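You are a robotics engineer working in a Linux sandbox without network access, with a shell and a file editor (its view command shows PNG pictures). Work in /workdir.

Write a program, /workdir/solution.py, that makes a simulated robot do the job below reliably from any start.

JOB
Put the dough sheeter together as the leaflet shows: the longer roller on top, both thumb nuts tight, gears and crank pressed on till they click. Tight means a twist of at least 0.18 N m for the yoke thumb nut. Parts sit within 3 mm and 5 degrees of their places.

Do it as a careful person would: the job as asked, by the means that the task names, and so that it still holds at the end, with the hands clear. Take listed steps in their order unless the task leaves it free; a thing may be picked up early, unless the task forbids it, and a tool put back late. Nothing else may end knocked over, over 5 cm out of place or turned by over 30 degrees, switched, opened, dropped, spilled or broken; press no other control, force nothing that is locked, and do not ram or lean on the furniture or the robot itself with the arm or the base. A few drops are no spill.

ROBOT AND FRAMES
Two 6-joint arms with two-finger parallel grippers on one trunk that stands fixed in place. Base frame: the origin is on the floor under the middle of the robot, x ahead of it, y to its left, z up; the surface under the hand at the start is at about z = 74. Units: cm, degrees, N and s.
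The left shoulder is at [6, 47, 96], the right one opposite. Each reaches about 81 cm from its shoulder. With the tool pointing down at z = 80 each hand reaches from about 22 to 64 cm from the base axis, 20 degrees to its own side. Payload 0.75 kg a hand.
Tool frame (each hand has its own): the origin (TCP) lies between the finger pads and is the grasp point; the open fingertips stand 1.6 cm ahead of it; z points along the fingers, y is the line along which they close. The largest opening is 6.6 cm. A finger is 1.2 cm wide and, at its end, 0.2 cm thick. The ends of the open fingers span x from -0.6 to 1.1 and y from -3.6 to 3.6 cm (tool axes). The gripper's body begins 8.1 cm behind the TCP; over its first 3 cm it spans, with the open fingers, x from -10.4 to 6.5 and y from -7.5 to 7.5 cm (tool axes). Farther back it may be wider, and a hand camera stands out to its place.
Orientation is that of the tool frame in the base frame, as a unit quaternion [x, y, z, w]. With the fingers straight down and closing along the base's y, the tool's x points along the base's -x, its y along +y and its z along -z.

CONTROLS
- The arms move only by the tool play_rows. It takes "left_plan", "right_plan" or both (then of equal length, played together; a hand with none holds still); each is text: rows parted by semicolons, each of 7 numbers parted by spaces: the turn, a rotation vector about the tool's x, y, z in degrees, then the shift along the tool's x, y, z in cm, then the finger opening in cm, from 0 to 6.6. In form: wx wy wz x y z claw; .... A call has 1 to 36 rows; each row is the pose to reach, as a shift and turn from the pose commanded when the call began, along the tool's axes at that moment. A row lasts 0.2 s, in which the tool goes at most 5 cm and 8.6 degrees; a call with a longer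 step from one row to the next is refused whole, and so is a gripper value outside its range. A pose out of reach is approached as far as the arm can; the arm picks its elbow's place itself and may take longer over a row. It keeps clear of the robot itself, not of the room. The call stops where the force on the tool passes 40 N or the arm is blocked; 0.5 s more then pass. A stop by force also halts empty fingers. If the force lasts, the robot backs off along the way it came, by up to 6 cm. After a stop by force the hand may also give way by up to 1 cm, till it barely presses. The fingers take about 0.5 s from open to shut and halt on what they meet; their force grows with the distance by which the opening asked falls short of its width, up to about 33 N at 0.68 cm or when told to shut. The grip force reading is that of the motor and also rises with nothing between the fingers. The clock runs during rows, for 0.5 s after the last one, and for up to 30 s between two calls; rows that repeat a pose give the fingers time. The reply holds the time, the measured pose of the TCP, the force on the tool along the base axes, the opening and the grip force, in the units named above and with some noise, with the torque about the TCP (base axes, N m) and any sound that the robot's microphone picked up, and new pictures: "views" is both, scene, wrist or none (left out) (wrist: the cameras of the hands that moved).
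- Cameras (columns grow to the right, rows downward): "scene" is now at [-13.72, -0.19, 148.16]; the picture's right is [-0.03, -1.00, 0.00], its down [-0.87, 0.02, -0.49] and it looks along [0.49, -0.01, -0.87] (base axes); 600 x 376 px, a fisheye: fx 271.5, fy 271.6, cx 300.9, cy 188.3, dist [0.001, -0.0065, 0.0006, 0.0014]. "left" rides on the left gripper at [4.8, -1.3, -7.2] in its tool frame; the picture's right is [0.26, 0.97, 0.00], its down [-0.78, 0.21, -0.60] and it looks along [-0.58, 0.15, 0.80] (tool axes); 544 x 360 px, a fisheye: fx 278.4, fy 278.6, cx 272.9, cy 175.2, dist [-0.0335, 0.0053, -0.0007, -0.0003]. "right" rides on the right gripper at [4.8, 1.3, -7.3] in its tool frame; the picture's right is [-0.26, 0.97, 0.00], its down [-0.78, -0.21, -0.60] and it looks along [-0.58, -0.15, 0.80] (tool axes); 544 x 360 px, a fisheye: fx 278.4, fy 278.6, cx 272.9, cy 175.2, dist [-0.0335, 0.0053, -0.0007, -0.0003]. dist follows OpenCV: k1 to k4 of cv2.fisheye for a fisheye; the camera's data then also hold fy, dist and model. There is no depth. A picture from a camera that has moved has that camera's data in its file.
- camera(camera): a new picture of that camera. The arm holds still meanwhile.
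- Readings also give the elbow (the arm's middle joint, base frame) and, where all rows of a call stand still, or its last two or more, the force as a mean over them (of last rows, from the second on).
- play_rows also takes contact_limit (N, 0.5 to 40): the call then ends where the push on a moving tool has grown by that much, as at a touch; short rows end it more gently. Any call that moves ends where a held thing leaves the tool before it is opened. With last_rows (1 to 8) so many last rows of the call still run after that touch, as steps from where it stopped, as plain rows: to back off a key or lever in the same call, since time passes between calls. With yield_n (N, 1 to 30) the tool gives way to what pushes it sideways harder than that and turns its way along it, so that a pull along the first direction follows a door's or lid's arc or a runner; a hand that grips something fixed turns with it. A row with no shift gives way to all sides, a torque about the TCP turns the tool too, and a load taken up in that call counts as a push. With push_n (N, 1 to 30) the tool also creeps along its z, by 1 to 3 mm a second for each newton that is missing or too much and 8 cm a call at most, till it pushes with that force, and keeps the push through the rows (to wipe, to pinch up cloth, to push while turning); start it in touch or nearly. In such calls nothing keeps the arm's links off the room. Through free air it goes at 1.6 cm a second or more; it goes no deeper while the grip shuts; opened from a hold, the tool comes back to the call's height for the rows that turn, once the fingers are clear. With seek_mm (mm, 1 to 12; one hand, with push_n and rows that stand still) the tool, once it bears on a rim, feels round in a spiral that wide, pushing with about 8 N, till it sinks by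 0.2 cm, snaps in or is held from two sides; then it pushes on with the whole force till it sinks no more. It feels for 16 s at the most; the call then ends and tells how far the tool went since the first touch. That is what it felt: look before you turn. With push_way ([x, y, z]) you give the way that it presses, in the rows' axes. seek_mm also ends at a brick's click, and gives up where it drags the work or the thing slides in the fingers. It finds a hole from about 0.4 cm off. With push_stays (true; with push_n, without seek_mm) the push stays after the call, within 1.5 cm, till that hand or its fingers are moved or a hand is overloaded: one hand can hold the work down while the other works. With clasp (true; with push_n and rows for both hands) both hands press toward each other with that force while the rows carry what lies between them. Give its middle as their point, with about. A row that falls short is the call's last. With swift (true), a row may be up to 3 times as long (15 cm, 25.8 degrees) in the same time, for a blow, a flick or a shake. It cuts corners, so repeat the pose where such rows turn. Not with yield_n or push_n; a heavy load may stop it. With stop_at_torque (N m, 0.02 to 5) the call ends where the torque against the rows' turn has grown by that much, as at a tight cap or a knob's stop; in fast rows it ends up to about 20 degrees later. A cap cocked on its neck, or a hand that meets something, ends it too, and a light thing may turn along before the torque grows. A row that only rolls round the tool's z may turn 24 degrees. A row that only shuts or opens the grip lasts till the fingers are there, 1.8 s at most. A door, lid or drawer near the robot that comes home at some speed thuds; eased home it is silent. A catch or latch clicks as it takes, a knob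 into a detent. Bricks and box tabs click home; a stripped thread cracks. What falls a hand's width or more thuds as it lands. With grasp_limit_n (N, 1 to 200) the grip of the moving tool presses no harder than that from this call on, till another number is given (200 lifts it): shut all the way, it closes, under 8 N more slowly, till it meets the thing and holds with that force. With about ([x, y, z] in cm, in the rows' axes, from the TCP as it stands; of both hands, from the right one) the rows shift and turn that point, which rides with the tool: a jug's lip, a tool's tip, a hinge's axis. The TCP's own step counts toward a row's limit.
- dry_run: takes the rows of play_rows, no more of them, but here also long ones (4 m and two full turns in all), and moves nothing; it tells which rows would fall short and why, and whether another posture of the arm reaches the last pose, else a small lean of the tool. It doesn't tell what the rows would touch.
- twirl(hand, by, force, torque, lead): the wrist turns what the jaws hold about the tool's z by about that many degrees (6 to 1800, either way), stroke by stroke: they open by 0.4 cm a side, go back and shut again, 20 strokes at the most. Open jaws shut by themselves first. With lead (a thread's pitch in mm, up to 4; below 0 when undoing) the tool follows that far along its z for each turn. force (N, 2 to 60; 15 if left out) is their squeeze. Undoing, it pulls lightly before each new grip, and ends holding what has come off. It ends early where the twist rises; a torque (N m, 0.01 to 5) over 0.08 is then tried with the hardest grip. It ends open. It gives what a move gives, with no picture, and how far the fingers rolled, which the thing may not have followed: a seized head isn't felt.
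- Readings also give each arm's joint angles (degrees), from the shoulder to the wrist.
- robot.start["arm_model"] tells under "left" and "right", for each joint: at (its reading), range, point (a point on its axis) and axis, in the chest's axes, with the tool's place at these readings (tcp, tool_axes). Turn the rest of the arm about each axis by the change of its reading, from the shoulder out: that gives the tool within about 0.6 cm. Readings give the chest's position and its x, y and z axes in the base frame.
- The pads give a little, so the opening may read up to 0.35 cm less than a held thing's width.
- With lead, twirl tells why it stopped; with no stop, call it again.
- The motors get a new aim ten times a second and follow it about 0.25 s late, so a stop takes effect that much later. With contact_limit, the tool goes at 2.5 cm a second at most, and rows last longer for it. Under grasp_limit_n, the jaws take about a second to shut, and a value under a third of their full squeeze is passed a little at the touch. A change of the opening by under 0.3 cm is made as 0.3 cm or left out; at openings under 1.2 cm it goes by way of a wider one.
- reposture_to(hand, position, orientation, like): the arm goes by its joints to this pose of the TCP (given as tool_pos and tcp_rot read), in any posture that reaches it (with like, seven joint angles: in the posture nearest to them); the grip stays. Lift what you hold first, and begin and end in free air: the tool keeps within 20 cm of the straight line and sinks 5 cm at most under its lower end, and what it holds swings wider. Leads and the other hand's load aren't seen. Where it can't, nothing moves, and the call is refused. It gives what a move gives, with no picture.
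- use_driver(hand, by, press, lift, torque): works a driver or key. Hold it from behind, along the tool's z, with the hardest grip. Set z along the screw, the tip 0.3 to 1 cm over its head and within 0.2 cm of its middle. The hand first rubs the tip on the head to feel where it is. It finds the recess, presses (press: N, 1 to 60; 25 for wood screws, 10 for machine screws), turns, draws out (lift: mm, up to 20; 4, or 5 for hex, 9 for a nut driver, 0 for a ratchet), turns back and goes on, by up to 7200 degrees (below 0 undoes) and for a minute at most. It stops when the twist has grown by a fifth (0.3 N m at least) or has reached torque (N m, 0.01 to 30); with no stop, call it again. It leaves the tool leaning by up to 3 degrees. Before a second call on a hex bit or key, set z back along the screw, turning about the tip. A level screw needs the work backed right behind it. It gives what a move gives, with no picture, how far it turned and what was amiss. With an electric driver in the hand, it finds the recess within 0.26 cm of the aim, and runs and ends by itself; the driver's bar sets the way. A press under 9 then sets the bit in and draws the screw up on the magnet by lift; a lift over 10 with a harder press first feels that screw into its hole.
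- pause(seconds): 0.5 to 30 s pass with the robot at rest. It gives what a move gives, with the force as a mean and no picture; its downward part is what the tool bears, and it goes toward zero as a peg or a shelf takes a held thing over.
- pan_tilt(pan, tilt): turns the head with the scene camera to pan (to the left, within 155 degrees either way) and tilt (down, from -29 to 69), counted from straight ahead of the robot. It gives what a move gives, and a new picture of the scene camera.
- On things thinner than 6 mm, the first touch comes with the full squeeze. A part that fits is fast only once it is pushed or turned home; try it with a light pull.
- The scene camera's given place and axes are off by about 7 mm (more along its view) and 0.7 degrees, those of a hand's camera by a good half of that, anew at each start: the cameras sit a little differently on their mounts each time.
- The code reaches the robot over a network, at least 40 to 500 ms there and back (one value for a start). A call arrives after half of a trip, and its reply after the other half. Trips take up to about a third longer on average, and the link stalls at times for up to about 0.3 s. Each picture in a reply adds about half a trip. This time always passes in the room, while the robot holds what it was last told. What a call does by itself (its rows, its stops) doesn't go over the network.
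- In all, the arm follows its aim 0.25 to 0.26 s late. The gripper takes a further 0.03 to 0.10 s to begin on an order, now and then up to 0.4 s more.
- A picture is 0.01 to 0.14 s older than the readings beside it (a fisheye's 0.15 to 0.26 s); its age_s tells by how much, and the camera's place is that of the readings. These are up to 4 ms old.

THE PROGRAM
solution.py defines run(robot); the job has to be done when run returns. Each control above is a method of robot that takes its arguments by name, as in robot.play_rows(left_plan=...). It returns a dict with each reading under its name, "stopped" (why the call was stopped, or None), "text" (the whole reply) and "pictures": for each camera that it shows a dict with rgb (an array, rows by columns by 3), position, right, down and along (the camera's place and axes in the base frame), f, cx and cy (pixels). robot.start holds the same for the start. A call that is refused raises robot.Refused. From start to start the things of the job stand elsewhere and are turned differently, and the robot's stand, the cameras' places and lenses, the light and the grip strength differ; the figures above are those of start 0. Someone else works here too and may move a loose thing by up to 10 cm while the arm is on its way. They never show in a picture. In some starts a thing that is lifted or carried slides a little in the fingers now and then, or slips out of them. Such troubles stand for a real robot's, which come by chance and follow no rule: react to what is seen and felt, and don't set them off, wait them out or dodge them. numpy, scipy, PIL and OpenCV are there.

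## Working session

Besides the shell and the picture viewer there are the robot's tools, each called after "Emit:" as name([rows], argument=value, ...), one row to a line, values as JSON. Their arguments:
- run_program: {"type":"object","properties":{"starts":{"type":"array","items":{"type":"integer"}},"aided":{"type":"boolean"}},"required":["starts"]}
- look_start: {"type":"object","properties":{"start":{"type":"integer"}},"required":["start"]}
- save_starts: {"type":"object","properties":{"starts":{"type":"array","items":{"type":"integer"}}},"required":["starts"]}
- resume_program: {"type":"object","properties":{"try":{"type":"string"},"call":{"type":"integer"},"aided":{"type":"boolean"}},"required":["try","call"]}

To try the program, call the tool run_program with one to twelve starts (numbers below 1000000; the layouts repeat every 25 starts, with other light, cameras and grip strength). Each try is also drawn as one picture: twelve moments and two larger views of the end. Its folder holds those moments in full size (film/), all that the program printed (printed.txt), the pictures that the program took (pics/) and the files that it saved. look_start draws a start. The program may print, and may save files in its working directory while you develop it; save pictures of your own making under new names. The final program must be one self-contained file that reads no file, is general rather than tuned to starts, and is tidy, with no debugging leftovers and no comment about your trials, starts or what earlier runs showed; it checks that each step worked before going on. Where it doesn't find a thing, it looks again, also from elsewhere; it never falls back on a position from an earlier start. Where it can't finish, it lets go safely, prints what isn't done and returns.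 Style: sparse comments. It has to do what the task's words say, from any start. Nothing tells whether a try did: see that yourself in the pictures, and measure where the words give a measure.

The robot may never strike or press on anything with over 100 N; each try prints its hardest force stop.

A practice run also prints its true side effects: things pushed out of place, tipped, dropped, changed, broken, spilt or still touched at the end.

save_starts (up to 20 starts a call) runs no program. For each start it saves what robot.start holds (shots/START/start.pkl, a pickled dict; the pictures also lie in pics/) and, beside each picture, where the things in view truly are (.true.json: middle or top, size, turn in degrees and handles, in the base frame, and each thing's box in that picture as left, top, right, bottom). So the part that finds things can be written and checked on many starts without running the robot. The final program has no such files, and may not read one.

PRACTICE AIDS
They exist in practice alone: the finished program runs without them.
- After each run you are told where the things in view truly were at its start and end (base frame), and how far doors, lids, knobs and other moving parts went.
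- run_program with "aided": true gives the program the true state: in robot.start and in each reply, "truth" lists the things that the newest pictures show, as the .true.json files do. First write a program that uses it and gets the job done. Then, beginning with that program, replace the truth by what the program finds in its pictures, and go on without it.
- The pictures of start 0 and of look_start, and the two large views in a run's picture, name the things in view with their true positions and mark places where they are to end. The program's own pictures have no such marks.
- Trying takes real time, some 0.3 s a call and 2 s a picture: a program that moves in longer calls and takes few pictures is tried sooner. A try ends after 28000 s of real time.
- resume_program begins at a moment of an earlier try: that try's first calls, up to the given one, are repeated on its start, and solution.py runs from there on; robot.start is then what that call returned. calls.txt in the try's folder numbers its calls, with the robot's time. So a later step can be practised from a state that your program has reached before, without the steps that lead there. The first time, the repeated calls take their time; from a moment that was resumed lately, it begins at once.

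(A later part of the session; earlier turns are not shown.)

```bash
cd /workdir; cat src/60_kinds.py src/70_cell.py
```

```text
# ---------------------------------------------------------------- the parts

SPARE = 0.7
MAKESHIFT = 14
TILTS = np.arange(-60, 61, 7.5)
LEANING = (TILTS / 30) ** 2


def grip_poses(point, closing, toward, tilts, slant=0.5):
    """Tool poses with the fingertips at a point, tilted about the line that they close along."""
    upright = rigid(np.column_stack([np.cross(closing, toward), closing, toward]), point)
    back = shift(-slant * np.abs(np.sin(np.radians(tilts)))[:, None] * toward)
    return back @ upright @ spin(Y, tilts) @ shift(-TIP)


def turns_about(axis, step):
    return spin(axis, np.arange(0, 360, step))


def products(a, b):
    return (a[:, None] @ b[None]).reshape(-1, 4, 4)


def flips(height):
    return np.array([EYE, shift(height * Z) @ spin(X, 180)])


@dataclass
class Grips:
    """Tool poses in a part's axes, with the part's width between the fingers and a cost for each."""
    tools: np.ndarray
    widths: np.ndarray
    costs: np.ndarray

    def __post_init__(self):
        self.widths, self.costs = (np.broadcast_to(a, self.tools.shape[:-2]) for a in (self.widths, self.costs))

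    def __getitem__(self, i):
        return Grips(self.tools[i], self.widths[i], self.costs[i])

    def __add__(self, other):
        return Grips(*map(np.concatenate, zip(vars(self).values(), vars(other).values())))

    def __len__(self):
        return len(self.tools)

    def gaps(self, obstacles, pose, spare, enough):
        gaps = np.zeros(len(self))
        for width in np.unique(self.widths):
            same = self.widths == width
            gaps[same] = obstacles.hand_gap(hand_body(round(width + spare, 1)), pose @ self.tools[same], enough)
        return gaps


NO_GRIPS = Grips(np.zeros((0, 4, 4)), 0, 0)


class Kind:
    """What parts of one kind have in common.

    turns are the moves that leave a part the same to the fingers, rests the ways it can lie on the table.
    """

    def __init__(self, name, colour, shape, bulk, turns, rests, grips=(), weight=0.03):
        self.name, self.colour, self.shape, self.bulk, self.turns, self.weight = name, colour, shape, bulk, turns, weight
        self.solid = Obstacles(bulk)
        self.outline = shape.points[::max(1, len(shape.points) // 400)]
        corners = np.vstack(shape.solids)
        self.rests = [shift(-np.r_[carry(T, shape.centre)[:2], carry(T, corners)[:, 2].min()]) @ T for T in rests]
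        grips = sum(grips, NO_GRIPS)
        self.grips = grips[grips.gaps(self.solid, EYE, 0.5, 0.1) > 0.05]

    def makeshift_grips(self, tools):
        """Those of any tool poses that would hold the part, centred on it, and dearer the less square they are."""
        line = np.arange(-3.2, 3.21, 0.08)
        points = carry(tools, TIP - 0.2 * Z + line[:, None] * Y)
        inside = self.solid.nearest(points) < 0
        ends = np.c_[inside.argmax(1), len(line) - 1 - inside[:, ::-1].argmax(1)]
        touches = np.take_along_axis(points, ends[..., None], 1)
        normals = unit(np.stack([self.solid.nearest(touches + 0.2 * a) - self.solid.nearest(touches - 0.2 * a)
                                 for a in np.eye(3)], -1))
        slant = angle_between(normals * [[-1], [1]], tools[:, None, :3, 1]).max(1)
        tools = tools @ shift(line[ends].mean(1)[:, None] * Y)
        x, y, z = np.moveaxis(carry(inverse(tools), self.outline[::2]) - TIP, -1, 0)
        widths = 2 * np.where((z < 0.1) & (np.abs(x) < 0.7 - 0.35 * z), np.abs(y) + 0.1 * z, 0).max(1)
        grips = Grips(tools, np.ceil(4 * widths) / 4, MAKESHIFT + slant / 2.5 + norm(touches.mean(1) - self.shape.centre, axis=1))
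        return grips[inside.any(1) & (slant < 47) & (widths > 0.3) & (widths < OPEN - SPARE - 0.25)]


HALF_TURNS = turns_about(Z, 180)


def bearing_kind(name, colour, height, top, bottom, level):
    grips = [Grips(grip_poses(level * Z, X, -Z, TILTS), 2.3, LEANING)]
    grips += [Grips(grip_poses(height / 2 * Z, closing, -Z, np.arange(45, 316, 15), 0) @ shift(height / 5 * Z), width, 5)
              for closing, width in ((X, 2.3), (Y, 3.6))]
    bulk = [crate((-1.15, 1.15), (-1.2, 1.2), (0, height))] + [crate((s * 0.87, s * 1.15), (-1.8, 1.8), (0, height)) for s in SIDES]
    same = top == bottom
    return Kind(name, colour, bearing_shape(height, top, bottom), bulk,
                products(HALF_TURNS, flips(height)) if same else HALF_TURNS,
                [EYE, spin(Y, 90), spin(X, 90)] + [spin(X, 180)] * (not same), grips)


def roller_kind(name, end):
    grips = [Grips(grip_poses([-deep, 0, along], s * Y, -X, TILTS[2:-2], 0), 3.6, LEANING[2:-2] + along ** 2 + 6 * (0.6 - deep))
             for s in SIDES for along in (-1.5, 0, 1.5) for deep in (0.3, 0.6)]
    bulk = [rod(1.8, -BARREL * Z, BARREL * Z), rod(0.6, -JOURNAL * Z, end * Z)]
    return Kind(name, 'steel', roller_shape(end), bulk, turns_about(Z, 7.5), [spin(X, 90)], grips, weight=0.3)


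def yoke_kind():
    grips = [Grips(grip_poses([0, y, 0.22], X, -Z, TILTS), 1.8, LEANING + abs(y)) for y in (0, -1.5, 1.5)]
    grips += [Grips(grip_poses(0.5 * (Z - X), s * Z, -X, TILTS[::2]), 1.0, 4) for s in SIDES]
    return Kind('yoke', 'green', yoke_shape(), [crate((-0.9, 0.9), (-4, 4), (0, 1))], products(HALF_TURNS, flips(1)),
                [EYE, spin(Y, 90)], grips)


def nut_kind():
    grips = [Grips(grip_poses(0.25 * Z, X, -Z, TILTS, 0.4), 2.5, LEANING),
             Grips(grip_poses(0.6 * Z - 0.4 * X, Z, -X, TILTS[8:9]), 1.2, 4)]
    return Kind('thumb nut', 'brass', nut_shape(), [rod(1.26, (0, 0, 0), 1.2 * Z)], products(turns_about(Z, 15), flips(1.2)),
                [EYE, spin(X, 90)], grips)


def gear_kind(name, colour):
    grips = [Grips(grip_poses(1.2 * Z, X, -Z, TILTS), 2.06, LEANING / 2),
             Grips(grip_poses(1.7 * Z, X, -Z, np.array([-100, -90, -75, 75, 90, 100]), 0) @ shift(0.4 * Z), 2.06, 4),
             Grips(grip_poses(0.45 * Z, X, -Z, np.arange(-180, 180, 15), 0) @ shift(0.25 * Z), 4.3, 8)]
    return Kind(name, colour, gear_shape(), [rod(2.17, (0, 0, 0), 0.95 * Z), rod(1.03, 0.95 * Z, 2.2 * Z)],
                turns_about(Z, 12), [EYE, spin(X, 180), spin(X, 132), spin(X, 90)], grips)


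def crank_kind():
    steep = np.arange(0, 91, 7.5)
    grips = [Grips(grip_poses([0, 0.3 * t, level], s * X, -Z, -s * t * steep), 2.1, 8 * (level - 0.65) + (steep / 60) ** 2)
             for s in SIDES for t in SIDES for level in (0.65, 0.85)]
    grips += [Grips(grip_poses([3, 0.55 * t, 0.25], s * Z, t * Y, TILTS), 0.5, 7 + LEANING) for s in SIDES for t in SIDES]
    grips += [Grips(grip_poses([6, 0, 2], s * X, -Z, np.arange(-105, 106, 15), 0) @ shift(0.45 * Z), 1.88, 9) for s in SIDES]
    bulk = [rod(1.06, (0, 0, 0), 1.4 * Z), crate((0, 6.9), (-0.75, 0.75), (0, 0.5)), rod(0.95, (6, 0, 0.5), (6, 0, 6))]
    return Kind('crank', 'wood', crank_shape(), bulk, EYE[None],
                [spin(X, 90) @ spin(Z, -1), spin(X, -90) @ spin(Z, 1), EYE], grips, weight=0.07)


def make_kinds():
    rest = rest_shape()
    kinds = [bearing_kind('bottom bearing', 'brass', 1.4, 1, 0, 0.25), bearing_kind('middle bearing', 'white', 3.7, 1, 1, 2.15),
             bearing_kind('top bearing', 'black', 3.4, 0, 1, 2.15), roller_kind('lower roller', 10.75),
             roller_kind('upper roller', 12.25), yoke_kind(), nut_kind(), gear_kind('white gear', 'white'),
             gear_kind('red gear', 'red'), crank_kind(),
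             Kind('roller rest', 'wood', rest, [crate(*np.c_[s.min(0), s.max(0)]) for s in rest.solids], HALF_TURNS, [EYE])]
    return {kind.name: kind for kind in kinds}


@dataclass(eq=False)
class Part:
    kind: Kind
    pose: np.ndarray
    grasp: np.ndarray = None
    seat: 'Seat' = None

    @property
    def centre(self):
        return carry(self.pose, self.kind.shape.centre)


@dataclass(eq=False)
class Seat:
    """Where a part belongs, in the frame's axes.

    It goes in along way, is guided for the last depth cm, may snag at the catches and is let go at one of the shorts.
    """
    name: str
    kind: Kind
    pose: np.ndarray
    way: np.ndarray
    depth: float
    catches: tuple
    shorts: tuple = (0,)
    turns: np.ndarray = None

    def short_by(self, distance):
        return shift(-np.asarray(distance, float)[..., None] * self.way) @ self.pose


def make_seats(kinds):
    """In the leaflet's order."""
    def pair(name, x, z, top, *catches, **more):
        return [Seat(f'{word} {name}', kinds[name], shift([x, s * CHEEK, z]) @ spin(Z, 90), -Z, top - z, (top - z, *catches), **more)
                for word, s in (('left', 1), ('right', -1))]

    def roller(name, z):
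        return [Seat(name, kinds[name], shift(z * Z) @ spin(X, 90), -Z, POST_TOP + 1.8 - z, (1.7,))]

    def on_shaft(name, y, z, *catches, **more):
        return [Seat(name, kinds[name], shift([0, y, z]) @ spin(X, 90), Y, catches[0], catches, **more)]

    drops = tuple(np.arange(0, 3.6, 0.35))
    return (pair('bottom bearing', 0, SLOT_FLOOR, POST_TOP, shorts=drops) + roller('lower roller', LOWER_AXIS)
            + pair('middle bearing', 0, LOWER_AXIS, POST_TOP, 1.7) + roller('upper roller', UPPER_AXIS)
            + pair('top bearing', 0, UPPER_AXIS, POST_TOP, 1.7)
            + pair('yoke', 0, POST_TOP, STUD_TOP, 1.0) + pair('thumb nut', -STUD, POST_TOP + 1, STUD_TOP)
            + on_shaft('white gear', -JOURNAL, LOWER_AXIS, 2.0) + on_shaft('red gear', -JOURNAL, UPPER_AXIS, 3.5, 0.95)
            + on_shaft('crank', -JOURNAL - 2.2, UPPER_AXIS, 1.3, turns=turns_about(Z, 15)))


# ---------------------------------------------------------------- the workplace

class Workplace:
    """The two arms, and what is known of the table they work at."""

    def __init__(self, robot):
        self.robot = robot
        self.arms = [Arm(robot, 'left', -1), Arm(robot, 'right', 1)]
        self.rng = np.random.default_rng(0)
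        self.frame_shape = frame_shape()
        self.calibration = None
        self.leaflet = None
        self.parts = []
        self.held = {}

    @property
    def frame(self):
        return self.calibration.frame

    def other(self, arm):
        return self.arms[1 - self.arms.index(arm)]

    def furniture(self):
        """What never moves: the table, the robot's own plate and pedestals, the frame and the leaflet."""
        bulk = [crate((-50, 150), (-150, 150), (0, TABLE)), crate((-30, 17.5), (-65, 65), (77, 83.4))]
        bulk += [rod(9, carry(a.nominal.base, -13 * Z), carry(a.nominal.base, 4 * Z)) for a in self.arms]
        if self.calibration is None:
            return bulk + [crate((20, 150), (-150, 150), (0, TABLE + 18))]
        return bulk + [b.at(self.frame) for b in frame_bulk()] + self.leaflet

    def seen_clear(self, spots):
        return np.ones(len(spots), bool)

    def standing(self, but=()):
        return [part for part in self.parts if part not in but and part not in self.held.values()]

    def bulk(self, but=(), table=True):
        return self.furniture()[not table:] + [b.at(part.pose) for part in self.standing(but) for b in part.kind.bulk]

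    def obstacles(self, but=(), table=True):
        return Obstacles(self.bulk(but, table))

    def traffic(self, arm, floor=TABLE + CLUTTER):
        """What a travelling arm keeps away from: also the other arm, and whatever may lie on the table."""
        return Obstacles(self.bulk() + [crate((18, 150), (-150, 150), (0, floor))] + arm_bulk(self.other(arm)))

    def scenery(self, but=()):
        return [(self.frame_shape, self.frame)] + [(part.kind.shape, part.pose) for part in self.standing(but)]

    def move(self, arm, goal, margin=2.0, rest=0):
        """Takes the arm through free air to a posture."""
        body = hand_body(round(arm.opening, 1))
        if arm in self.held:
            part = self.held[arm]
            body = Body(arm.width, carry(part.grasp, part.kind.outline))
        lowest = carry(arm.chain.tool([arm.q, goal]), body.balls[..., :3].reshape(-1, 3))[..., 2].min()
        obstacles = self.traffic(arm, min(TABLE + CLUTTER, lowest - 1))
        path, gaps = find_route(arm.chain, body, obstacles, arm.q, goal, margin, self.rng)
        way = arm.follow(path, np.clip(1.2 * gaps, 1.2, 4.2), rest)
        arm.learn(goal, way)

    def park(self, arm):
        if np.abs(arm.q - PARKED)[:5].max() > 8:
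            self.move(arm, np.r_[PARKED[:5], np.clip(arm.q[5], -100, 100)])

    def viewpoints(self, arm, targets, distances, lowest=40, margin=2.5):
        """Random free postures whose camera looks at the targets from at least that many degrees above."""
        n = len(targets)
        camera = (shift(targets) @ spin(Z, self.rng.uniform(0, 360, n)) @ spin(Y, 180 - self.rng.uniform(0, 90 - lowest, n))
                  @ spin(Z, self.rng.uniform(0, 360, n)) @ shift(-self.rng.uniform(*distances, (n, 1)) * Z))
        q = arm.chain.joints(camera @ spin(X, -8) @ inverse(arm.mount))
        q = q[(slack(q) > 8) & (np.abs(q[:, 3]) < 100)][:300]
        return q[self.traffic(arm).gap(arm.chain, hand_body(OPEN), q, margin) >= margin] if len(q) else q

    def find_frame(self, view):
        red, green, _ = np.moveaxis(cv2.GaussianBlur(view.rgb, (0, 0), 1).astype(np.float32), 2, 0)
        greenness = np.clip(10 * (green - red) / (green + red + 10) - 1, -1, 1) * (green - red > 6)
        on = np.vstack([lattice([-5.5, -4.7], np.linspace(-8, 8, 7), [1.2]), lattice([-5, -2, 1], [-9.3, 9.3], [1.2]),
                        lattice([-STUD, STUD], [-CHEEK, CHEEK], [3, 6, 9, 12, 14])])
        off = np.vstack([lattice([-7.5], np.linspace(-9, 9, 7), [0]), lattice([-5, -2, 1], [-11.5, 11.5], [0]),
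                         lattice([5, 8], [-4, 0, 4], [9.7])])
        places = shift(lattice(np.arange(26, 70), np.arange(-30, 31), [TABLE]))
        best = -np.inf, None
        for yaw in range(-30, 31, 5):
            T = places @ spin(Z, yaw)
            scores = (view.lookup(greenness, view.pixels(carry(T, on))).mean(1)
                      - view.lookup(greenness, view.pixels(carry(T, off))).mean(1))
            best = max(best, (scores.max(), T[scores.argmax()]), key=lambda pair: pair[0])
        if best[0] < 0.5:
            return None
        return fit_edges([view], self.frame_shape, best[1], [1, 1, 0, 0, 0, 5], reaches=(3, 2)).pose

    def calibrate(self, arm):
        """Looks at the frame from many postures. Returns the pictures, with their readings."""
        taken = []
        for count in (7, 4, 4):
            targets = carry(self.frame, 8 * Z) + self.rng.normal(0, 1.5, (4000, 3))
            postures = self.viewpoints(arm, targets, (21, 30), lowest=25, margin=4.5)
            new = []
            for q in self.calibration.most_telling(arm, postures, count):
                self.move(arm, q, margin=4.5, rest=2)
                new.append((arm.read, arm.look()))
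            taken += new
            self.calibration.see_fingers(arm, [view for _, view in taken])
            for read, view in new:
                self.repose(arm, read, view)
                self.calibration.see_frame(arm, read, view, self.frame_shape, wide=True)
                view.cache.clear()
            self.calibration.solve()
            if arm in self.calibration.mounts and self.calibration.agreeing(arm) >= 6:
                return taken
        raise Setback(f'the {arm.hand} arm could not be calibrated')

    @staticmethod
    def repose(arm, read, view):
        tool = arm.chain.tool(read + arm.offsets)
        view.pose, view.screens = tool @ arm.mount, [(view.screens[0][0], tool)]
```

```bash
cd /workdir; cat src/72_plan.py src/80_handle.py src/85_job.py
```

```text
# ---------------------------------------------------------------- choosing arm and grip

HOVER = 5.5
RELAY_COST = 12


def posture_cost(arm, q):
    room = slack(q - arm.offsets)
    return np.where(room > 1.2, (np.maximum(0, 10 - room) / 5) ** 2 + (np.maximum(0, 60 - q[..., 2]) / 15) ** 2, np.inf)


@dataclass(eq=False)
class Site:
    """Poses of a part that serve alike, each with a cost; at a seat also with the shift that takes the part clear."""
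    poses: np.ndarray
    costs: np.ndarray
    seat: Seat = None
    outs: np.ndarray = None

    def exits(self, tools, i):
        """Tool poses from which to come and to which to go, the best first."""
        if self.seat:
            return [shift(self.outs[i]) @ tools]
        back = -tools[..., :3, 2]
        return [shift(far * unit(back + up * Z)) @ tools for far, up in ((HOVER, 0.3), (HOVER, 0), (HOVER, 3), (2.5, 0))]


def table_site(kind, pose):
    return Site(pose @ kind.turns, np.zeros(len(kind.turns)))


def seat_site(seat, frame, turns=None):
    turns = next(t for t in (turns, seat.turns, seat.kind.turns) if t is not None)
    shorts = np.repeat(seat.shorts, len(turns))
    outs = -(seat.depth + 3 - shorts)[:, None] * (frame[:3, :3] @ seat.way)
    return Site(frame @ products(seat.short_by(seat.shorts), turns), 1.5 * shorts, seat, outs)


@dataclass
class Stance:
    """How an arm stands at a site: the part's pose, the tool's, and the tool's when it is clear."""
    cost: float = np.inf
    arm: Arm = None
    site: Site = None
    width: float = 0
    pose: np.ndarray = None
    tool: np.ndarray = None
    clear: np.ndarray = None


class Planner:
    """Chooses how to take one part to its seat: straight, or by laying it down and gripping it anew."""

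    def __init__(self, place, part):
        self.place, self.part, self.kind = place, part, part.kind
        self.obstacles, self.standing = place.obstacles(but=[part]), place.obstacles(but=[part], table=False)
        balls = hand_body(3.0).balls.reshape(-1, 4)
        self.hull = balls[ConvexHull(balls[:, :3]).vertices]

    def reach_costs(self, arm, site, grips):
        """For each pose of the site and each grip, by the joints and the table alone."""
        tools = site.poses[:, None] @ grips
        costs = np.full(tools.shape[:2], np.inf)
        above = (tools[..., 2, :3] @ self.hull[:, :3].T - self.hull[:, 3]).min(-1) + tools[..., 2, 3] > TABLE
        tools, i = tools[above], np.nonzero(above)[0]
        q, there = arm.chain.joints(tools), arm.chain.joints(site.exits(tools, i)[-1])
        costs[above] = site.costs[i] + np.where(np.abs(there - q).max(-1) < 50,
                                                np.maximum(posture_cost(arm, q), posture_cost(arm, there)), np.inf)
        return costs

    def stance(self, arm, site, grip):
        """The best pose of the site that leaves room for the hand."""
        costs = self.reach_costs(arm, site, grip.tools[None])[:, 0]
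        body = hand_body(round(grip.widths + (0.5 if site.seat else SPARE), 1))
        order = [i for i in np.argsort(costs) if np.isfinite(costs[i])]
        tools = site.poses @ grip.tools
        best = Stance()
        for i in itertools.compress(order, self.obstacles.hand_gap(body, tools[order], 0.2) > 0.1):
            for k, clear in enumerate(site.exits(tools[i], i)):
                if costs[i] + k >= best.cost:
                    break
                way = glide(tools[i], clear, 1.0)
                q = arm.chain.joints(way)
                if slack(q - arm.offsets).min() < 1 or self.obstacles.gap(arm.chain, body, q, 0.2).min() < 0.1:
                    continue
                cost = costs[i] + k
                if not site.seat:
                    swept = self.standing.nearest(carry(way[1:] @ inverse(grip.tools), self.kind.outline[::5]))
                    cost += 6 * (1 - self.standing.hand_gap(body, way, 1.0).min()) ** 2 + 15 * (swept.min() < 0)
                if cost < best.cost:
                    best = Stance(cost, arm, site, float(grip.widths), site.poses[i], tools[i], clear)
        return best

    def makeshift_grips(self, count):
        """Random grips, for a part that lies awkwardly."""
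        rng, pose = self.place.rng, self.part.pose
        points = carry(pose, self.kind.outline[rng.integers(len(self.kind.outline), size=(count, 2))].mean(1))
        points[:, 2] = rng.uniform(TABLE + 0.2, np.maximum(points[:, 2], TABLE + 0.6))
        tools = (shift(points) @ spin(Z, rng.uniform(0, 360, count)) @ spin(X, 180 + rng.normal(0, 12, count))
                 @ spin(Y, rng.uniform(-70, 60, count)) @ shift(-TIP))
        site, found = Site(pose[None], np.zeros(1)), NO_GRIPS
        for some in np.array_split(inverse(pose) @ tools, count // 4000):
            for arm in self.place.arms:
                grips = self.kind.makeshift_grips(some[np.isfinite(self.reach_costs(arm, site, some)[0])][:400])
                grips = grips[grips.gaps(self.obstacles, pose, SPARE, 0.2) > 0.1]
                found += grips[grips.gaps(self.kind.solid, EYE, SPARE, 0.1) > 0.05]
            if len(found) > 300:
                break
        return found[np.argsort(found.costs)[:120]]

    def relay_sites(self, count):
        """Free places on the table, mostly where both arms reach."""
        rng, kind, n = self.place.rng, self.kind, 60 * count
        spots = np.c_[rng.uniform([23, -45], [60, 45], (n, 2)), np.full(n, TABLE)]
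        far = np.max([norm(spots - arm.chain.base[:3, 3], axis=1) for arm in self.place.arms], 0)
        spots = spots[(rng.random(n) < np.where(far < 66, 1, 0.08)) & self.place.seen_clear(spots)]
        rests = np.array(kind.rests)[np.maximum(0, rng.integers(-2, len(kind.rests), len(spots)))]
        poses = shift(spots) @ spin(Z, rng.uniform(0, 360, len(spots))) @ rests
        points = kind.outline[::len(kind.outline) // 30]
        free = (T for T in poses if self.standing.nearest(carry(T, points)).min() > 3)
        return [table_site(kind, T) for T in itertools.islice(free, count)]

    def search(self, sites, grips, holder=None):
        """The cheapest chain of grips from the first site to the last: its cost and its first two stances.

        With a holder, the part is in that arm's hand, by the last of the grips.
        """
        arms = self.place.arms
        holds = list(itertools.product(arms, range(len(grips))))
        costs = np.array([np.concatenate([self.reach_costs(arm, site, grips.tools).min(0) for arm in arms]) for site in sites])
        fees = np.array([RELAY_COST + 0.03 * norm((site.poses[0] - sites[-1].poses[0])[:3, 3]) for site in sites[:-1]] + [0])
        costs[-1, np.tile(grips.costs, len(arms)) >= MAKESHIFT] = np.inf
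        stances = {}
        if holder:
            hold = holds.index((holder, len(grips) - 1))
            costs[:, np.arange(len(holds)) % len(grips) == len(grips) - 1] += np.where(np.array(arms) == holder, 0, np.inf)
            costs[0] = np.where(np.arange(len(holds)) == hold, 0, np.inf)
            stances[0, hold] = None
        for _ in range(1500):
            ahead = np.r_[np.full(len(sites) - 1, np.inf), 0]
            for _ in range(4):
                onward = (costs + (ahead + fees)[:, None])[1:]
                totals = costs + np.tile(grips.costs, len(arms)) + onward.min(0)
                ahead[:-1] = totals[:-1].min(1)
            if not np.isfinite(ahead[0]):
                break
            chain, at = [], 0
            while at != len(sites) - 1 and len(chain) < 8:
                hold = totals[at].argmin()
                chain += [(at, hold), (1 + onward[:, hold].argmin(), hold)]
                at = chain[-1][0]
            unchecked = [link for link in chain[:1] + chain[:0:-1] if link not in stances]
            if not unchecked:
                return ahead[0], stances[chain[0]], stances[chain[1]]
            for at, hold in unchecked:
                arm, k = holds[hold]
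                stances[at, hold] = self.stance(arm, sites[at], grips[k])
                costs[at, hold] = stances[at, hold].cost
                if stances[at, hold].pose is None:
                    break
        return np.inf, None, None

    def fetch(self, seat):
        """The cost of bringing the part from the table to the seat, and how to take it up."""
        start, goal, grips = table_site(self.kind, self.part.pose), seat_site(seat, self.place.frame), self.kind.grips
        best = self.search([start, goal], grips)
        for relays, samples, good in ((60, 12000, RELAY_COST), (120, 120000, 1e3)):
            if best[0] > good:
                found = self.search([start, *self.relay_sites(relays), goal], grips + self.makeshift_grips(samples))
                best = min(best, found, key=lambda plan: plan[0])
        return best

    def onward(self, arm, seat, firm=True):
        """Where to take the part that an arm holds: to its seat, or to a place on the table."""
        held = Grips(inverse(self.part.grasp)[None], arm.width, 0 if firm else MAKESHIFT)
        goal = seat_site(seat, self.place.frame)
        stance = self.stance(arm, goal, held[0]) if firm else Stance()
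        for relays in (80, 240):
            if stance.cost > 2 * RELAY_COST:
                found = self.search([goal, *self.relay_sites(relays), goal], self.kind.grips + held, arm)
                stance = found[2] or stance
                if found[2]:
                    break
        return stance


# ---------------------------------------------------------------- taking, laying down, putting in

class Handling(Workplace):
    def refind(self, part, view):
        fit = fit_edges([view], part.kind.shape, part.pose, [.5, .5, .04, .2, .2, 4], shift(part.centre), self.scenery([part]), (7, 5, 3, 2))
        say('  refit', carry(fit.pose, part.kind.shape.centre) - part.centre, untwist(fit.pose @ inverse(part.pose))[3:], 'q', fit.quality)  # dbg
        part.pose = fit.pose
        dbg('hover', view, [(part.kind.shape, part.pose)], part.centre)  # dbg
        return True

    def widest(self, part, way, width):
        """The widest opening, up to a generous one, with which the hand passes along a way."""
        obstacles = self.obstacles(but=[part])
        spares = [s for s in (2.4, 1.8, 1.2) if width + s <= OPEN]
        return width + next((s for s in spares if obstacles.hand_gap(hand_body(round(width + s, 1)), way, 0.3).min() > 0.12), SPARE)

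    def take(self, part, stance):
        arm, before = stance.arm, part.pose
        self.park(self.other(arm))
        arm.opening = self.widest(part, glide(stance.clear, stance.tool, 1.0), stance.width)
        self.move(arm, arm.chain.joints(stance.clear), rest=2)
        self.refind(part, arm.look())
        tool, clear = part.pose @ inverse(before) @ np.array([stance.tool, stance.clear])
        arm.slide(tool, pace=1.2, contact_limit=20)
        arm.settle(tool, [0.15, 0.15, 0.1, 2, 2, 2], tries=3)
        say('  at part', err(arm, tool), 'open', arm.opening)  # dbg
        arm.grip(0)
        say('  width', arm.width, 'of', stance.width, 'z', arm.tool[:3, 2], arm.reading('wrist_force'))  # dbg
        centring = shift(-carry(inverse(arm.tool) @ tool, TIP)[1] * Y)
        part.grasp, self.held[arm], arm.load = centring @ inverse(arm.tool) @ part.pose, part, part.kind.weight
        arm.slide(clear, rest=2)
        say('  lifted', arm.width, arm.reading('wrist_force'), err(arm, clear))  # dbg
        self.check_hold(arm, arm.look())

    def check_hold(self, arm, view):
        """Whether the held part has slid in the fingers; its grasp is brought up to date."""
        part, tips = self.held[arm], arm.tool @ shift(TIP)
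        shape, expected, others = part.kind.shape, arm.tool @ part.grasp, self.scenery()
        if arm.width < 0.2:
            raise Setback(f'the {part.kind.name} is not in the fingers')
        firm = fit_edges([view], shape, expected, [0.05, 0.03, 0.02, 0.3, 0.3, 0.6], tips, others, (4, 3, 2))
        moves = tips @ twist(lattice(np.arange(-0.8, 0.81, 0.1), [0], np.arange(-0.3, 1.01, 0.1), [0], np.arange(-42, 43, 6), [0])) @ inverse(tips)
        loose = max((fit_edges([view], shape, T, [0.15, 0.04, 0.15, 1, 5, 1], tips, others, (4, 3, 2))
                     for T in [expected] + rank_moves(view, shape, expected, moves, others)), key=lambda fit: fit.quality)
        slid = loose.quality > 1.2 * firm.quality
        say('  hold', 'SLID' if slid else '', untwist(inverse(tips) @ firm.pose @ inverse(expected) @ tips), 'q', firm.quality, '| loose', untwist(inverse(tips) @ loose.pose @ inverse(expected) @ tips), loose.quality)  # dbg
        part.pose = (loose if slid else firm).pose
        part.grasp = inverse(arm.tool) @ part.pose
        dbg('hold', view, [(shape, part.pose)], carry(tips, np.zeros(3)), 120)  # dbg
        return slid

    def let_go(self, arm, clear, spare):
        part = self.held.pop(arm)
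        part.pose, arm.load = arm.tool @ part.grasp, 0.0
        arm.grip(arm.width + spare + 0.1)
        arm.slide(clear, pace=1.2, rest=2)

    def lay(self, stance):
        arm = stance.arm
        part = self.held[arm]
        self.move(arm, arm.chain.joints(stance.clear))
        arm.slide(shift(0.4 * Z) @ stance.tool, pace=1.2)
        arm.slide(shift(-0.15 * Z) @ stance.tool, pace=0.3)
        say('  laid', err(arm, stance.tool), arm.reading('wrist_force'))  # dbg
        self.let_go(arm, stance.clear, self.widest(part, glide(stance.clear, stance.tool, 1.0), stance.width) - stance.width)
        part.pose = stance.pose
        self.refind(part, arm.look())

    def frame_near(self, view, seat):
        """The frame's pose as this picture has it, which makes up for what the calibration leaves."""
        about = self.frame @ shift(seat.short_by(seat.catches[0])[:3, 3])
        others = [(part.kind.shape, part.pose) for part in self.parts if part.seat or part in self.held.values()]
        fit = fit_edges([view], self.frame_shape, self.frame, [0.1, 0.1, 0.03, 0.15, 0.15, 0.2], about, others, (4, 3, 2))
        say('  frame', untwist(inverse(about) @ fit.pose @ inverse(self.frame) @ about), 'q', fit.quality, fit.support)  # dbg
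        return fit.pose if fit.quality > 0.45 else self.frame


class Approach:
    """A held part on its way into a seat. Distances count back from the seat."""

    def __init__(self, arm, part, stance, frame, nominal):
        self.arm, self.part, self.seat = arm, part, stance.site.seat
        planned = inverse(nominal) @ stance.pose
        home = self.seat.pose @ self.seat.kind.turns[0]
        self.short = min(self.seat.shorts, key=lambda d: abs((carry(home, part.kind.shape.centre) - carry(planned, part.kind.shape.centre)) @ self.seat.way - d))
        self.home = frame @ shift(self.short * self.seat.way) @ planned
        self.way = frame[:3, :3] @ self.seat.way
        self.across = frame[:3, 0], np.cross(self.way, frame[:3, 0])
        self.aside = np.zeros(3)

    def tool(self, distance, aside=0, turn=0):
        about = shift(self.home[:3, 3] - distance * self.way + self.aside + aside)
        return about @ spin(self.way, turn) @ shift(-self.home[:3, 3]) @ self.home @ inverse(self.part.grasp)

    @property
    def offset(self):
        return (self.arm.tool @ self.part.grasp - self.home)[:3, 3]

    @property
    def left(self):
        return -self.offset @ self.way

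    def line_up(self, distance):
        self.arm.slide(self.tool(distance), pace=1.2)
        self.arm.settle(self.tool(distance), [0.08, 0.08, 0.25, 1, 1, 0.8], np.column_stack([*self.across, self.way]),
                        self.part.grasp[:3, 3], tries=3)
        say('  lined up', self.offset, untwist(self.arm.tool @ inverse(self.tool(0)))[3:])  # dbg

    def feel_past(self, catch, press=0.65, sink=0.3):
        """Presses on, and circles ever wider until the part has sunk past the catch."""
        self.arm.slide(self.tool(catch - press), pace=0.35)
        for radius in (0.1, 0.18, 0.26, 0.34, 0.22, None):
            say('  feel', catch, 'left', self.left, self.offset, self.arm.reading('wrist_force'))  # dbg
            if self.left < catch - sink:
                return
            if radius is None:
                raise Setback(f'the {self.seat.name} does not go in')
            t = np.radians(np.arange(0, 361, 30))
            ring = [self.tool(catch - press, radius * (np.cos(a) * self.across[0] + np.sin(a) * self.across[1]), 6 * radius * np.sin(2 * a)) for a in t]
            self.arm.follow(self.arm.chain.joints(np.array(ring)), pace=0.14)


def err(arm, goal, pt=TIP): return np.r_[carry(arm.tool, pt) - carry(goal, pt), untwist(arm.tool @ inverse(goal))[3:]]  # dbg


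# ---------------------------------------------------------------- the job

class Assembly(Handling):
    def bring(self, seat):
        """Ends with a part for the seat in a hand, just before the seat."""
        for _ in range(5):
            if not self.held:
                plans = [(Planner(self, part).fetch(seat), part) for part in self.parts if part.kind is seat.kind and not part.seat]
                (cost, first, second), part = min(plans, key=lambda plan: plan[0][0])
                say(seat.name, 'cost', cost, first.arm.hand, 'direct' if second.site.seat else 'relay', 't', first.arm.reply['t'], 'call', self.robot.n)  # dbg
                self.take(part, first)
            (arm, part), = self.held.items()
            stance = Planner(self, part).onward(arm, seat)
            if not stance.site.seat:
                self.lay(stance)
                continue
            self.move(arm, arm.chain.joints(stance.clear), rest=2)
            view = arm.look()
            if not self.check_hold(arm, view):
                return Approach(arm, part, stance, self.frame_near(view, seat), self.frame)
        raise Setback(f'the {seat.name} could not be brought to the frame')

    def lower_in(self, approach):
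        arm, part, seat = approach.arm, approach.part, approach.seat
        say('  short', approach.short, 'z', arm.tool[:3, 2])  # dbg
        for catch in seat.catches:
            approach.line_up(catch + 0.4) if catch == seat.catches[0] else arm.slide(approach.tool(catch + 0.3), pace=0.8)
            approach.feel_past(catch)
        arm.slide(approach.tool(approach.short or -0.35), pace=0.7)
        say('  down', approach.left, approach.offset, arm.reading('wrist_force'))  # dbg
        self.let_go(arm, approach.tool(seat.depth + 2), 0.5)
        part.pose, part.seat = approach.home, seat
        view = arm.look()
        dbg('seated', view, [(part.kind.shape, part.pose, (255, 0, 255), self.scenery([part]))], part.centre, 90)  # dbg
```

```bash
cd /workdir; cat dev/exp.py dev/devtools.py dev/build.py dev/show.py solution.py; cat runs/016_start0/printed.txt | head -150
```

```text
from devtools import *
n_dbg=[0]
def dbg(name,view,items,at,half=80):
    n_dbg[0]+=1;cv2.imwrite(f'dbg_{n_dbg[0]:03d}_{name}.png',draw(view,items,at=at,half=half,size=380))
lib.dbg=dbg
def setup(robot,s=0):
    w=restore(f'/workdir/runs/011_start{s}/ck_cal.pkl',robot);w.__class__=Assembly
    w.kinds=make_kinds();w.seats=make_seats(w.kinds);w.parts=true_parts(truth(s),w.kinds)
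    for p in w.parts: p.pose=shift([-.2,.1,0])@p.pose
    w.leaflet=[crate((26,50),(-32,32),(0,27)).at(w.frame)]
    return w
def resume(path,robot):
    w=restore('/workdir/runs/'+path,robot);K=make_kinds();S=make_seats(K)
    for p in w.parts:
        p.kind=K[p.kind.name];p.seat=p.seat and [s for s in S if s.name==p.seat.name][0]
    w.kinds,w.seats=K,S
    return w
"""Development helpers: logging proxy, checkpoints, drawing."""
import pickle,os,sys,time,json
from lib import *
import lib
np.set_printoptions(suppress=True,precision=2,linewidth=200)
def which(): return int(os.getcwd().split('start')[-1].split('_')[0])
class Proxy:
    """Counts calls and logs replies."""
    def __init__(s,robot,n=0):
        s.robot=robot;s.start=robot.start;s.Refused=robot.Refused;s.n=n;s.verbose=False;s.truth={}
    def __getattr__(s,name):
        if name.startswith('__'): raise AttributeError(name)
        f=getattr(s.robot,name)
        def g(**k):
            s.n+=1;r=f(**k)
            with open('replies.txt','a') as o: o.write(f'--- {s.n} {name} { {a:(b if len(str(b))<150 else str(b)[:60]+" ... "+str(b)[-80:]) for a,b in k.items()} }\n{r.get("text")}\n')
            return r
        return g
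    def __getstate__(s): return dict(n=s.n,verbose=s.verbose)
    def __setstate__(s,d): s.__dict__.update(d)
def save(w,name):
    pickle.dump(w,open(f'ck_{name}.pkl','wb'))
    print(f'== checkpoint {name} after call {w.robot.n}')
def restore(path,robot):
    w=pickle.load(open(path,'rb'));p=w.robot
    if robot is not None: p.robot=robot;p.start=robot.start;p.Refused=robot.Refused
    return w
def draw(view,items,sc=3,at=None,half=70,rot=True,gamma=0.7,size=None):
    im=(255*(view.rgb[...,::-1]/255.)**gamma).astype(np.uint8)
    if at is not None:
        c=view.pixels(np.asarray(at,float));sc=(size or 420)/(2*half);o=c-half;W=H=size or 420
    else: o=np.zeros(2);W,H=int(view.size[0]*sc),int(view.size[1]*sc)
    im=cv2.warpAffine(im,np.array([[sc,0,-o[0]*sc],[0,sc,-o[1]*sc]]),(W,H),flags=cv2.INTER_CUBIC)
    for it in items:
        sh,T=it[:2];col=it[2] if len(it)>2 else (255,0,255)
        for u in (view.edges(sh,T,it[3] if len(it)>3 else ())[1]-o)*sc: cv2.circle(im,(int(u[0]*8),int(u[1]*8)),7,col,-1,cv2.LINE_AA,3)
    return im[::-1,::-1].copy() if rot else im
def tile(ims,cols):
    H=max(i.shape[0] for i in ims);W=max(i.shape[1] for i in ims)
    ims=[cv2.copyMakeBorder(i,0,H-i.shape[0],0,W-i.shape[1],0) for i in ims]
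    while len(ims)%cols: ims.append(np.zeros_like(ims[0]))
    return np.vstack([np.hstack(ims[i:i+cols]) for i in range(0,len(ims),cols)])
def truth(s):
    return pickle.load(open('/workdir/tmp/layouts.pkl','rb'))[s%25][1]
def pick_truth(s,name): return [shift([*x['centre'][:2],74])@spin(Z,x['yaw']) for x in truth(s) if name in x['name']]
NAMES={'brass bottom bearing':'bottom bearing','white middle bearing':'middle bearing','black top bearing':'top bearing','lower sheeter roller':'lower roller','upper sheeter roller':'upper roller','green sheeter yoke':'yoke','yoke thumb nut':'thumb nut','white sheeter gear':'white gear','red sheeter gear':'red gear','sheeter crank':'crank','roller rest':'roller rest'}
def true_parts(things,K):
    out=[];rest=[t for t in things if t['name']=='roller rest']
    for t in things:
        if t['name'] not in NAMES: continue
        k=K[NAMES[t['name']]];c=np.array(t['centre']);B=shift([*c[:2],74])@spin(Z,t['yaw'])
        if 'roller' in k.name and 'rest' not in k.name:
            T=shift(c)@spin(Z,wrapped(t['yaw'],180))@spin(X,90)@shift(-k.shape.centre)
        elif k.name=='roller rest': T=B@spin(Z,90)
        elif k.name=='white gear': T=B@spin(Z,18)
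        else: T=B@k.rests[0]
        out.append(Part(k,T))
    if not rest:
        r=[p for p in out if p.kind.name.endswith('roller')]
        if len(r)==2: out.append(Part(K['roller rest'],shift([*(r[0].pose[:2,3]+r[1].pose[:2,3])/2,74])@rigid(r[0].pose[:3,:3])@spin(X,-90)))
    return out
import glob,sys
src=''.join(open(f).read() for f in sorted(glob.glob('/workdir/src/*.py')))
open('/workdir/dev/lib.py','w').write(src+'''
def say(*a): print(*[np.round(x,2) if isinstance(x,(float,np.floating)) else x for x in a],flush=True)
def dbg(*a,**k): pass
''')
if 'final' in sys.argv:
    src=''.join(l for l in src.splitlines(True) if not l.rstrip().endswith('# dbg'))
    open('/workdir/solution.py','w').write(src)
print(len(src.splitlines()),'lines')
import sys,glob,cv2
from devtools import tile
fs=sorted(glob.glob(f'/workdir/runs/{sys.argv[1]}*/dbg_*.png'))
if len(sys.argv)>2: fs=eval('fs['+sys.argv[2]+']')
ims=[]
for f in fs:
    im=cv2.imread(f);cv2.putText(im,f.split('dbg_')[1][:-4],(4,16),0,.55,(255,255,0),2);ims.append(im)
sc=min(1,(1900/min(len(ims),5))/ims[0].shape[1])
cv2.imwrite('/workdir/tmp/a.png',cv2.resize(tile(ims,min(5,len(ims))),None,fx=sc,fy=sc,interpolation=cv2.INTER_AREA))
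import sys; sys.path.insert(0,'/workdir/dev')
from exp import *
def run(robot):
    w=setup(robot)
    for k,seat in enumerate(w.seats[:10]):
        w.lower_in(w.bring(seat));save(w,f's{k}')
left bottom bearing cost 2.25 left direct t 49.8 call 36
  refit [ 0.06  0.1  -0.02] [-0.06  0.02 -0.19] q 0.7
  at part [-0.05  0.07 -0.09 -0.04  0.23 -0.06] open 4.7
  width 2.24 of 2.3 z [-0.68 -0.2  -0.7 ] [2.3 0.6 5.4]
  lifted 2.24 [-0.2 -0.8 -2.5] [ 0.03  0.01 -0.03  0.34 -0.1  -0.25]
  hold  [-0.01 -0.01  0.01 -0.12  0.17 -0.22] q 0.7 | loose [-0.04  0.    0.08 -0.43  0.58 -0.23] 0.71
  hold  [ 0.    0.01  0.01 -0.01  0.    0.06] q 0.68 | loose [-0.06  0.02  0.1  -0.1   0.14  0.13] 0.68
  frame [-0.02  0.02 -0.01  0.07  0.08 -0.01] q 0.71 169.42
  short 0.0 z [ 0.71 -0.   -0.7 ]
  lined up [ 0.01 -0.05  8.93] [ 0.04 -0.01  0.02]
  feel 8.6 left 7.87 [-0.03  0.01  7.87] [ 0.2 -0.1  1.1]
  down 0.03 [0.   0.01 0.03] [-1.9  3.   7.2]
== checkpoint s0 after call 51
right bottom bearing cost 14.76 left relay t 132.7 call 51
  refit [-0.06  0.02 -0.03] [0.   0.02 0.06] q 0.66
  at part [ 0.08 -0.07 -0.05 -0.15  0.08  0.33] open 4.7
  width 2.24 of 2.3 z [ 0.26  0.02 -0.97] [-2.5  1.6  1.9]
  lifted 2.24 [ 0.2  0.1 -3.2] [ 0.1  -0.08  0.07  0.01  0.2  -0.17]
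  hold  [-0.05 -0.01  0.01 -0.09  0.28 -0.36] q 0.65 | loose [-0.07  0.    0.06 -0.37  0.85 -0.44] 0.67
  laid [ 0.15 -0.17 -0.02 -0.25 -0.21 -0.01] [-2.3  6.2  1.2]
  refit [ 0.13 -0.16 -0.03] [-0.02  0.05 -0.01] q 0.66
right bottom bearing cost 2.1 right direct t 93.4 call 63
  refit [-0.03 -0.01 -0.02] [-0.08  0.02 -0.48] q 0.61
  at part [-0.01 -0.04 -0.03  0.11 -0.16 -0.16] open 4.7
  width 2.24 of 2.3 z [ 0. -0. -1.] [0.6 2.9 8.9]
  lifted 2.24 [-1.3  0.1 -3.3] [-0.06 -0.08 -0.22 -0.19 -0.03  0.18]
  hold  [-0.09 -0.   -0.01 -0.    0.15 -0.04] q 0.61 | loose [-0.08  0.   -0.03 -0.04  0.56 -0.04] 0.6
  hold  [ 0.    0.   -0.02  0.11  0.02  0.21] q 0.63 | loose [ 0.03  0.02 -0.09  0.22 -1.1   0.21] 0.62
  frame [-0.02 -0.01  0.04  0.2   0.06  0.12] q 0.7 287.37
  short 1.4 z [ 0.01  0.   -1.  ]
  lined up [-0.04  0.03  9.07] [-0.24  0.16 -0.1 ]
  feel 8.6 left 8.01 [ 0.03 -0.02  8.01] [ 1.2 -0.3  0.9]
  down 1.5 [ 0.06 -0.04  1.5 ] [ 0.2 -0.1  1.1]
== checkpoint s1 after call 79
lower roller cost 1.68 left direct t 164.6 call 79
  refit [ 0.08  0.01 -0.  ] [ 0.07  0.02 -0.43] q 0.71
  at part [-0.05 -0.01 -0.04  0.06 -0.06 -0.32] open 6.0
  width 3.54 of 3.6 z [ 0.  0. -1.] [-0.3 -0.1  7.5]
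  lifted 3.54 [-0.3  0.6 -5.6] [-0.02  0.02 -0.21  0.02  0.13  0.27]
  hold  [-0.02 -0.   -0.03 -0.02 -0.01 -0.05] q 0.68 | loose [-0.17 -0.   -0.03 -0.12  0.63 -0.15] 0.7
  hold  [ 0.    0.   -0.01 -0.01 -0.01  0.04] q 0.66 | loose [ 0.18 -0.01 -0.07 -0.02 -0.31  0.04] 0.67
  frame [-0.05  0.04 -0.02  0.03 -0.02  0.09] q 0.74 137.68
  short 0 z [ 0.92 -0.   -0.39]
  lined up [-0.02 -0.11  1.93] [ 0.08  0.24 -0.1 ]
  feel 1.7 left 0.58 [-0.06  0.08  0.58] [-1.9  6.7 -1.2]
  down -0.0 [ 0.07 -0.16 -0.  ] [-4.7 10.8  3. ]
== checkpoint s2 after call 98
left middle bearing cost 1.66 left direct t 238.5 call 98
  refit [-0.09  0.07 -0.  ] [ 0.02 -0.05  0.04] q 0.59
  at part [ 0.08 -0.06  0.04  0.27  0.19 -0.06] open 3.5
  width 2.24 of 2.3 z [-0.05  0.13 -0.99] [-1.6  4.9  0.6]
  lifted 2.24 [ 0.1 -0.6 -2. ] [ 0.08  0.01 -0.13  0.38  0.07  0.04]
  hold  [ 0.01 -0.01 -0.02  0.1   0.03 -0.04] q 0.59 | loose [ 0.03 -0.02 -0.06  0.27 -0.09 -0.03] 0.59
  hold  [-0.01  0.   -0.02  0.15  0.1  -0.03] q 0.57 | loose [ 0.01 -0.01 -0.05  0.2   0.1  -0.14] 0.58
  frame [ 0.02 -0.02  0.06 -0.12 -0.1   0.03] q 0.71 307.49
  short 0 z [ 0.14  0.   -0.99]
  lined up [-0.01  0.03  7.52] [0.07 0.07 0.26]
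  feel 7.2 left 6.48 [-0.04  0.03  6.48] [-0.3 -0.2  0.3]
  feel 1.7 left 0.99 [-0.    0.05  0.99] [ 0.4 -0.7  0.5]
  down -0.02 [ 0.01 -0.   -0.02] [-3.   4.2  6.8]
== checkpoint s3 after call 115
right middle bearing cost 18.85 left relay t 275.4 call 115
  refit [-0.07  0.11  0.04] [ 0.06 -0.05  0.25] q 0.68
  at part [0.01 0.02 0.05 0.08 0.05 0.05] open 4.7
  width 2.24 of 2.3 z [ 0.38 -0.7  -0.61] [-1.   1.2  1.7]
  lifted 2.24 [ 3.4 -2.4 -2.2] [-0.08  0.05 -0.17  0.38 -0.04 -0.41]
  hold  [-0.14 -0.03  0.    0.2  -0.09  0.45] q 0.67 | loose [-0.16 -0.01  0.2   0.58  4.02  0.28] 0.71
  laid [-0.08 -0.07  0.02 -0.28 -0.05  0.13] [-2.3  3.2  2.2]
  refit [ 0.02 -0.1   0.03] [-0.04 -0.19  1.21] q 0.68
right middle bearing cost 0.0 right direct t 199.2 call 127
  refit [-0.15 -0.04 -0.  ] [ 0.03 -0.06 -0.76] q 0.57
  at part [ 0.03 -0.03  0.07 -0.03 -0.08 -0.01] open 4.7
  width 2.21 of 2.3 z [ 0.01  0.   -1.  ] [0.8 0.7 5.4]
  lifted 2.21 [ 0.  -0.7 -3. ] [-0.11 -0.06 -0.1  -0.17  0.26  0.12]
  hold  [-0.    0.01 -0.01 -0.07  0.18  0.37] q 0.59 | loose [ 0.01  0.02 -0.02 -0.15  0.37  0.39] 0.59
  hold  [-0.01 -0.01  0.   -0.16  0.04 -0.05] q 0.59 | loose [-0.01 -0.01  0.01 -0.34  0.13 -0.08] 0.59
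  frame [-0.02 -0.04  0.01 -0.03  0.02  0.04] q 0.69 278.5
  short 0 z [-0.  0. -1.]
  lined up [-0.02  0.02  7.75] [ 0.03  0.02 -0.17]
  feel 7.2 left 6.63 [-0.01  0.01  6.63] [-0.4  1.2  1. ]
  feel 1.7 left 1.67 [0.08 0.04 1.67] [-2.1 -2.4 14.2]
  feel 1.7 left 1.69 [0.06 0.07 1.69] [-2.7 -2.1  3.8]
  feel 1.7 left 1.69 [0.06 0.07 1.69] [-2.8 -1.7  1.1]
  feel 1.7 left 1.69 [0.07 0.08 1.69] [-0.8 -0.6  5.2]
  feel 1.7 left 1.68 [0.04 0.07 1.68] [-3.3 -0.8  4.9]
  feel 1.7 left 1.67 [0.05 0.06 1.67] [-1.   1.1  4.7]
Traceback (most recent call last):
  File "solution.py", line 6, in run
    w.lower_in(w.bring(seat));save(w,f's{k}')
    ~~~~~~~~~~^^^^^^^^^^^^^^^
  File "/workdir/dev/lib.py", line 1638, in lower_in
    approach.feel_past(catch)
    ~~~~~~~~~~~~~~~~~~^^^^^^^
  File "/workdir/dev/lib.py", line 1602, in feel_past
    raise Setback(f'the {self.seat.name} does not go in')
lib.Setback: the right middle bearing does not go in
```

```bash
cd /workdir; ls runs/016_start0 runs/016_start0/pics runs/016_start0/film | head -120; cd dev; python show.py 016 '-10:'
```

```text
runs/016_start0:
calls.txt
ck_s0.pkl
ck_s1.pkl
ck_s2.pkl
ck_s3.pkl
dbg_001_hover.png
dbg_002_hold.png
dbg_003_hold.png
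dbg_004_seated.png
dbg_005_hover.png
dbg_006_hold.png
dbg_007_hover.png
dbg_008_hover.png
dbg_009_hold.png
dbg_010_hold.png
dbg_011_seated.png
dbg_012_hover.png
dbg_013_hold.png
dbg_014_hold.png
dbg_015_seated.png
dbg_016_hover.png
dbg_017_hold.png
dbg_018_hold.png
dbg_019_seated.png
dbg_020_hover.png
dbg_021_hold.png
dbg_022_hover.png
dbg_023_hover.png
dbg_024_hold.png
dbg_025_hold.png
film
film.png
pics
printed.txt
replies.txt
solution.py

runs/016_start0/film:
00_88s.png
01_100s.png
02_121s.png
03_138s.png
04_155s.png
05_174s.png
06_209s.png
07_235s.png
08_262s.png
09_302s.png
10_358s.png
11_393s.png

runs/016_start0/pics:
051_left.json
051_left.png
056_left.json
056_left.png
060_left.json
060_left.png
068_left.json
068_left.png
071_left.json
071_left.png
076_left.json
076_left.png
083_left.json
083_left.png
087_right.json
087_right.png
093_right.json
093_right.png
095_right.json
095_right.png
102_right.json
102_right.png
108_left.json
108_left.png
112_left.json
112_left.png
115_left.json
115_left.png
125_left.json
125_left.png
127_left.json
127_left.png
133_left.json
133_left.png
135_left.json
135_left.png
144_left.json
144_left.png
147_left.json
147_left.png
151_left.json
151_left.png
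158_left.json
158_left.png
162_right.json
162_right.png
166_right.json
166_right.png
168_right.json
168_right.png
```

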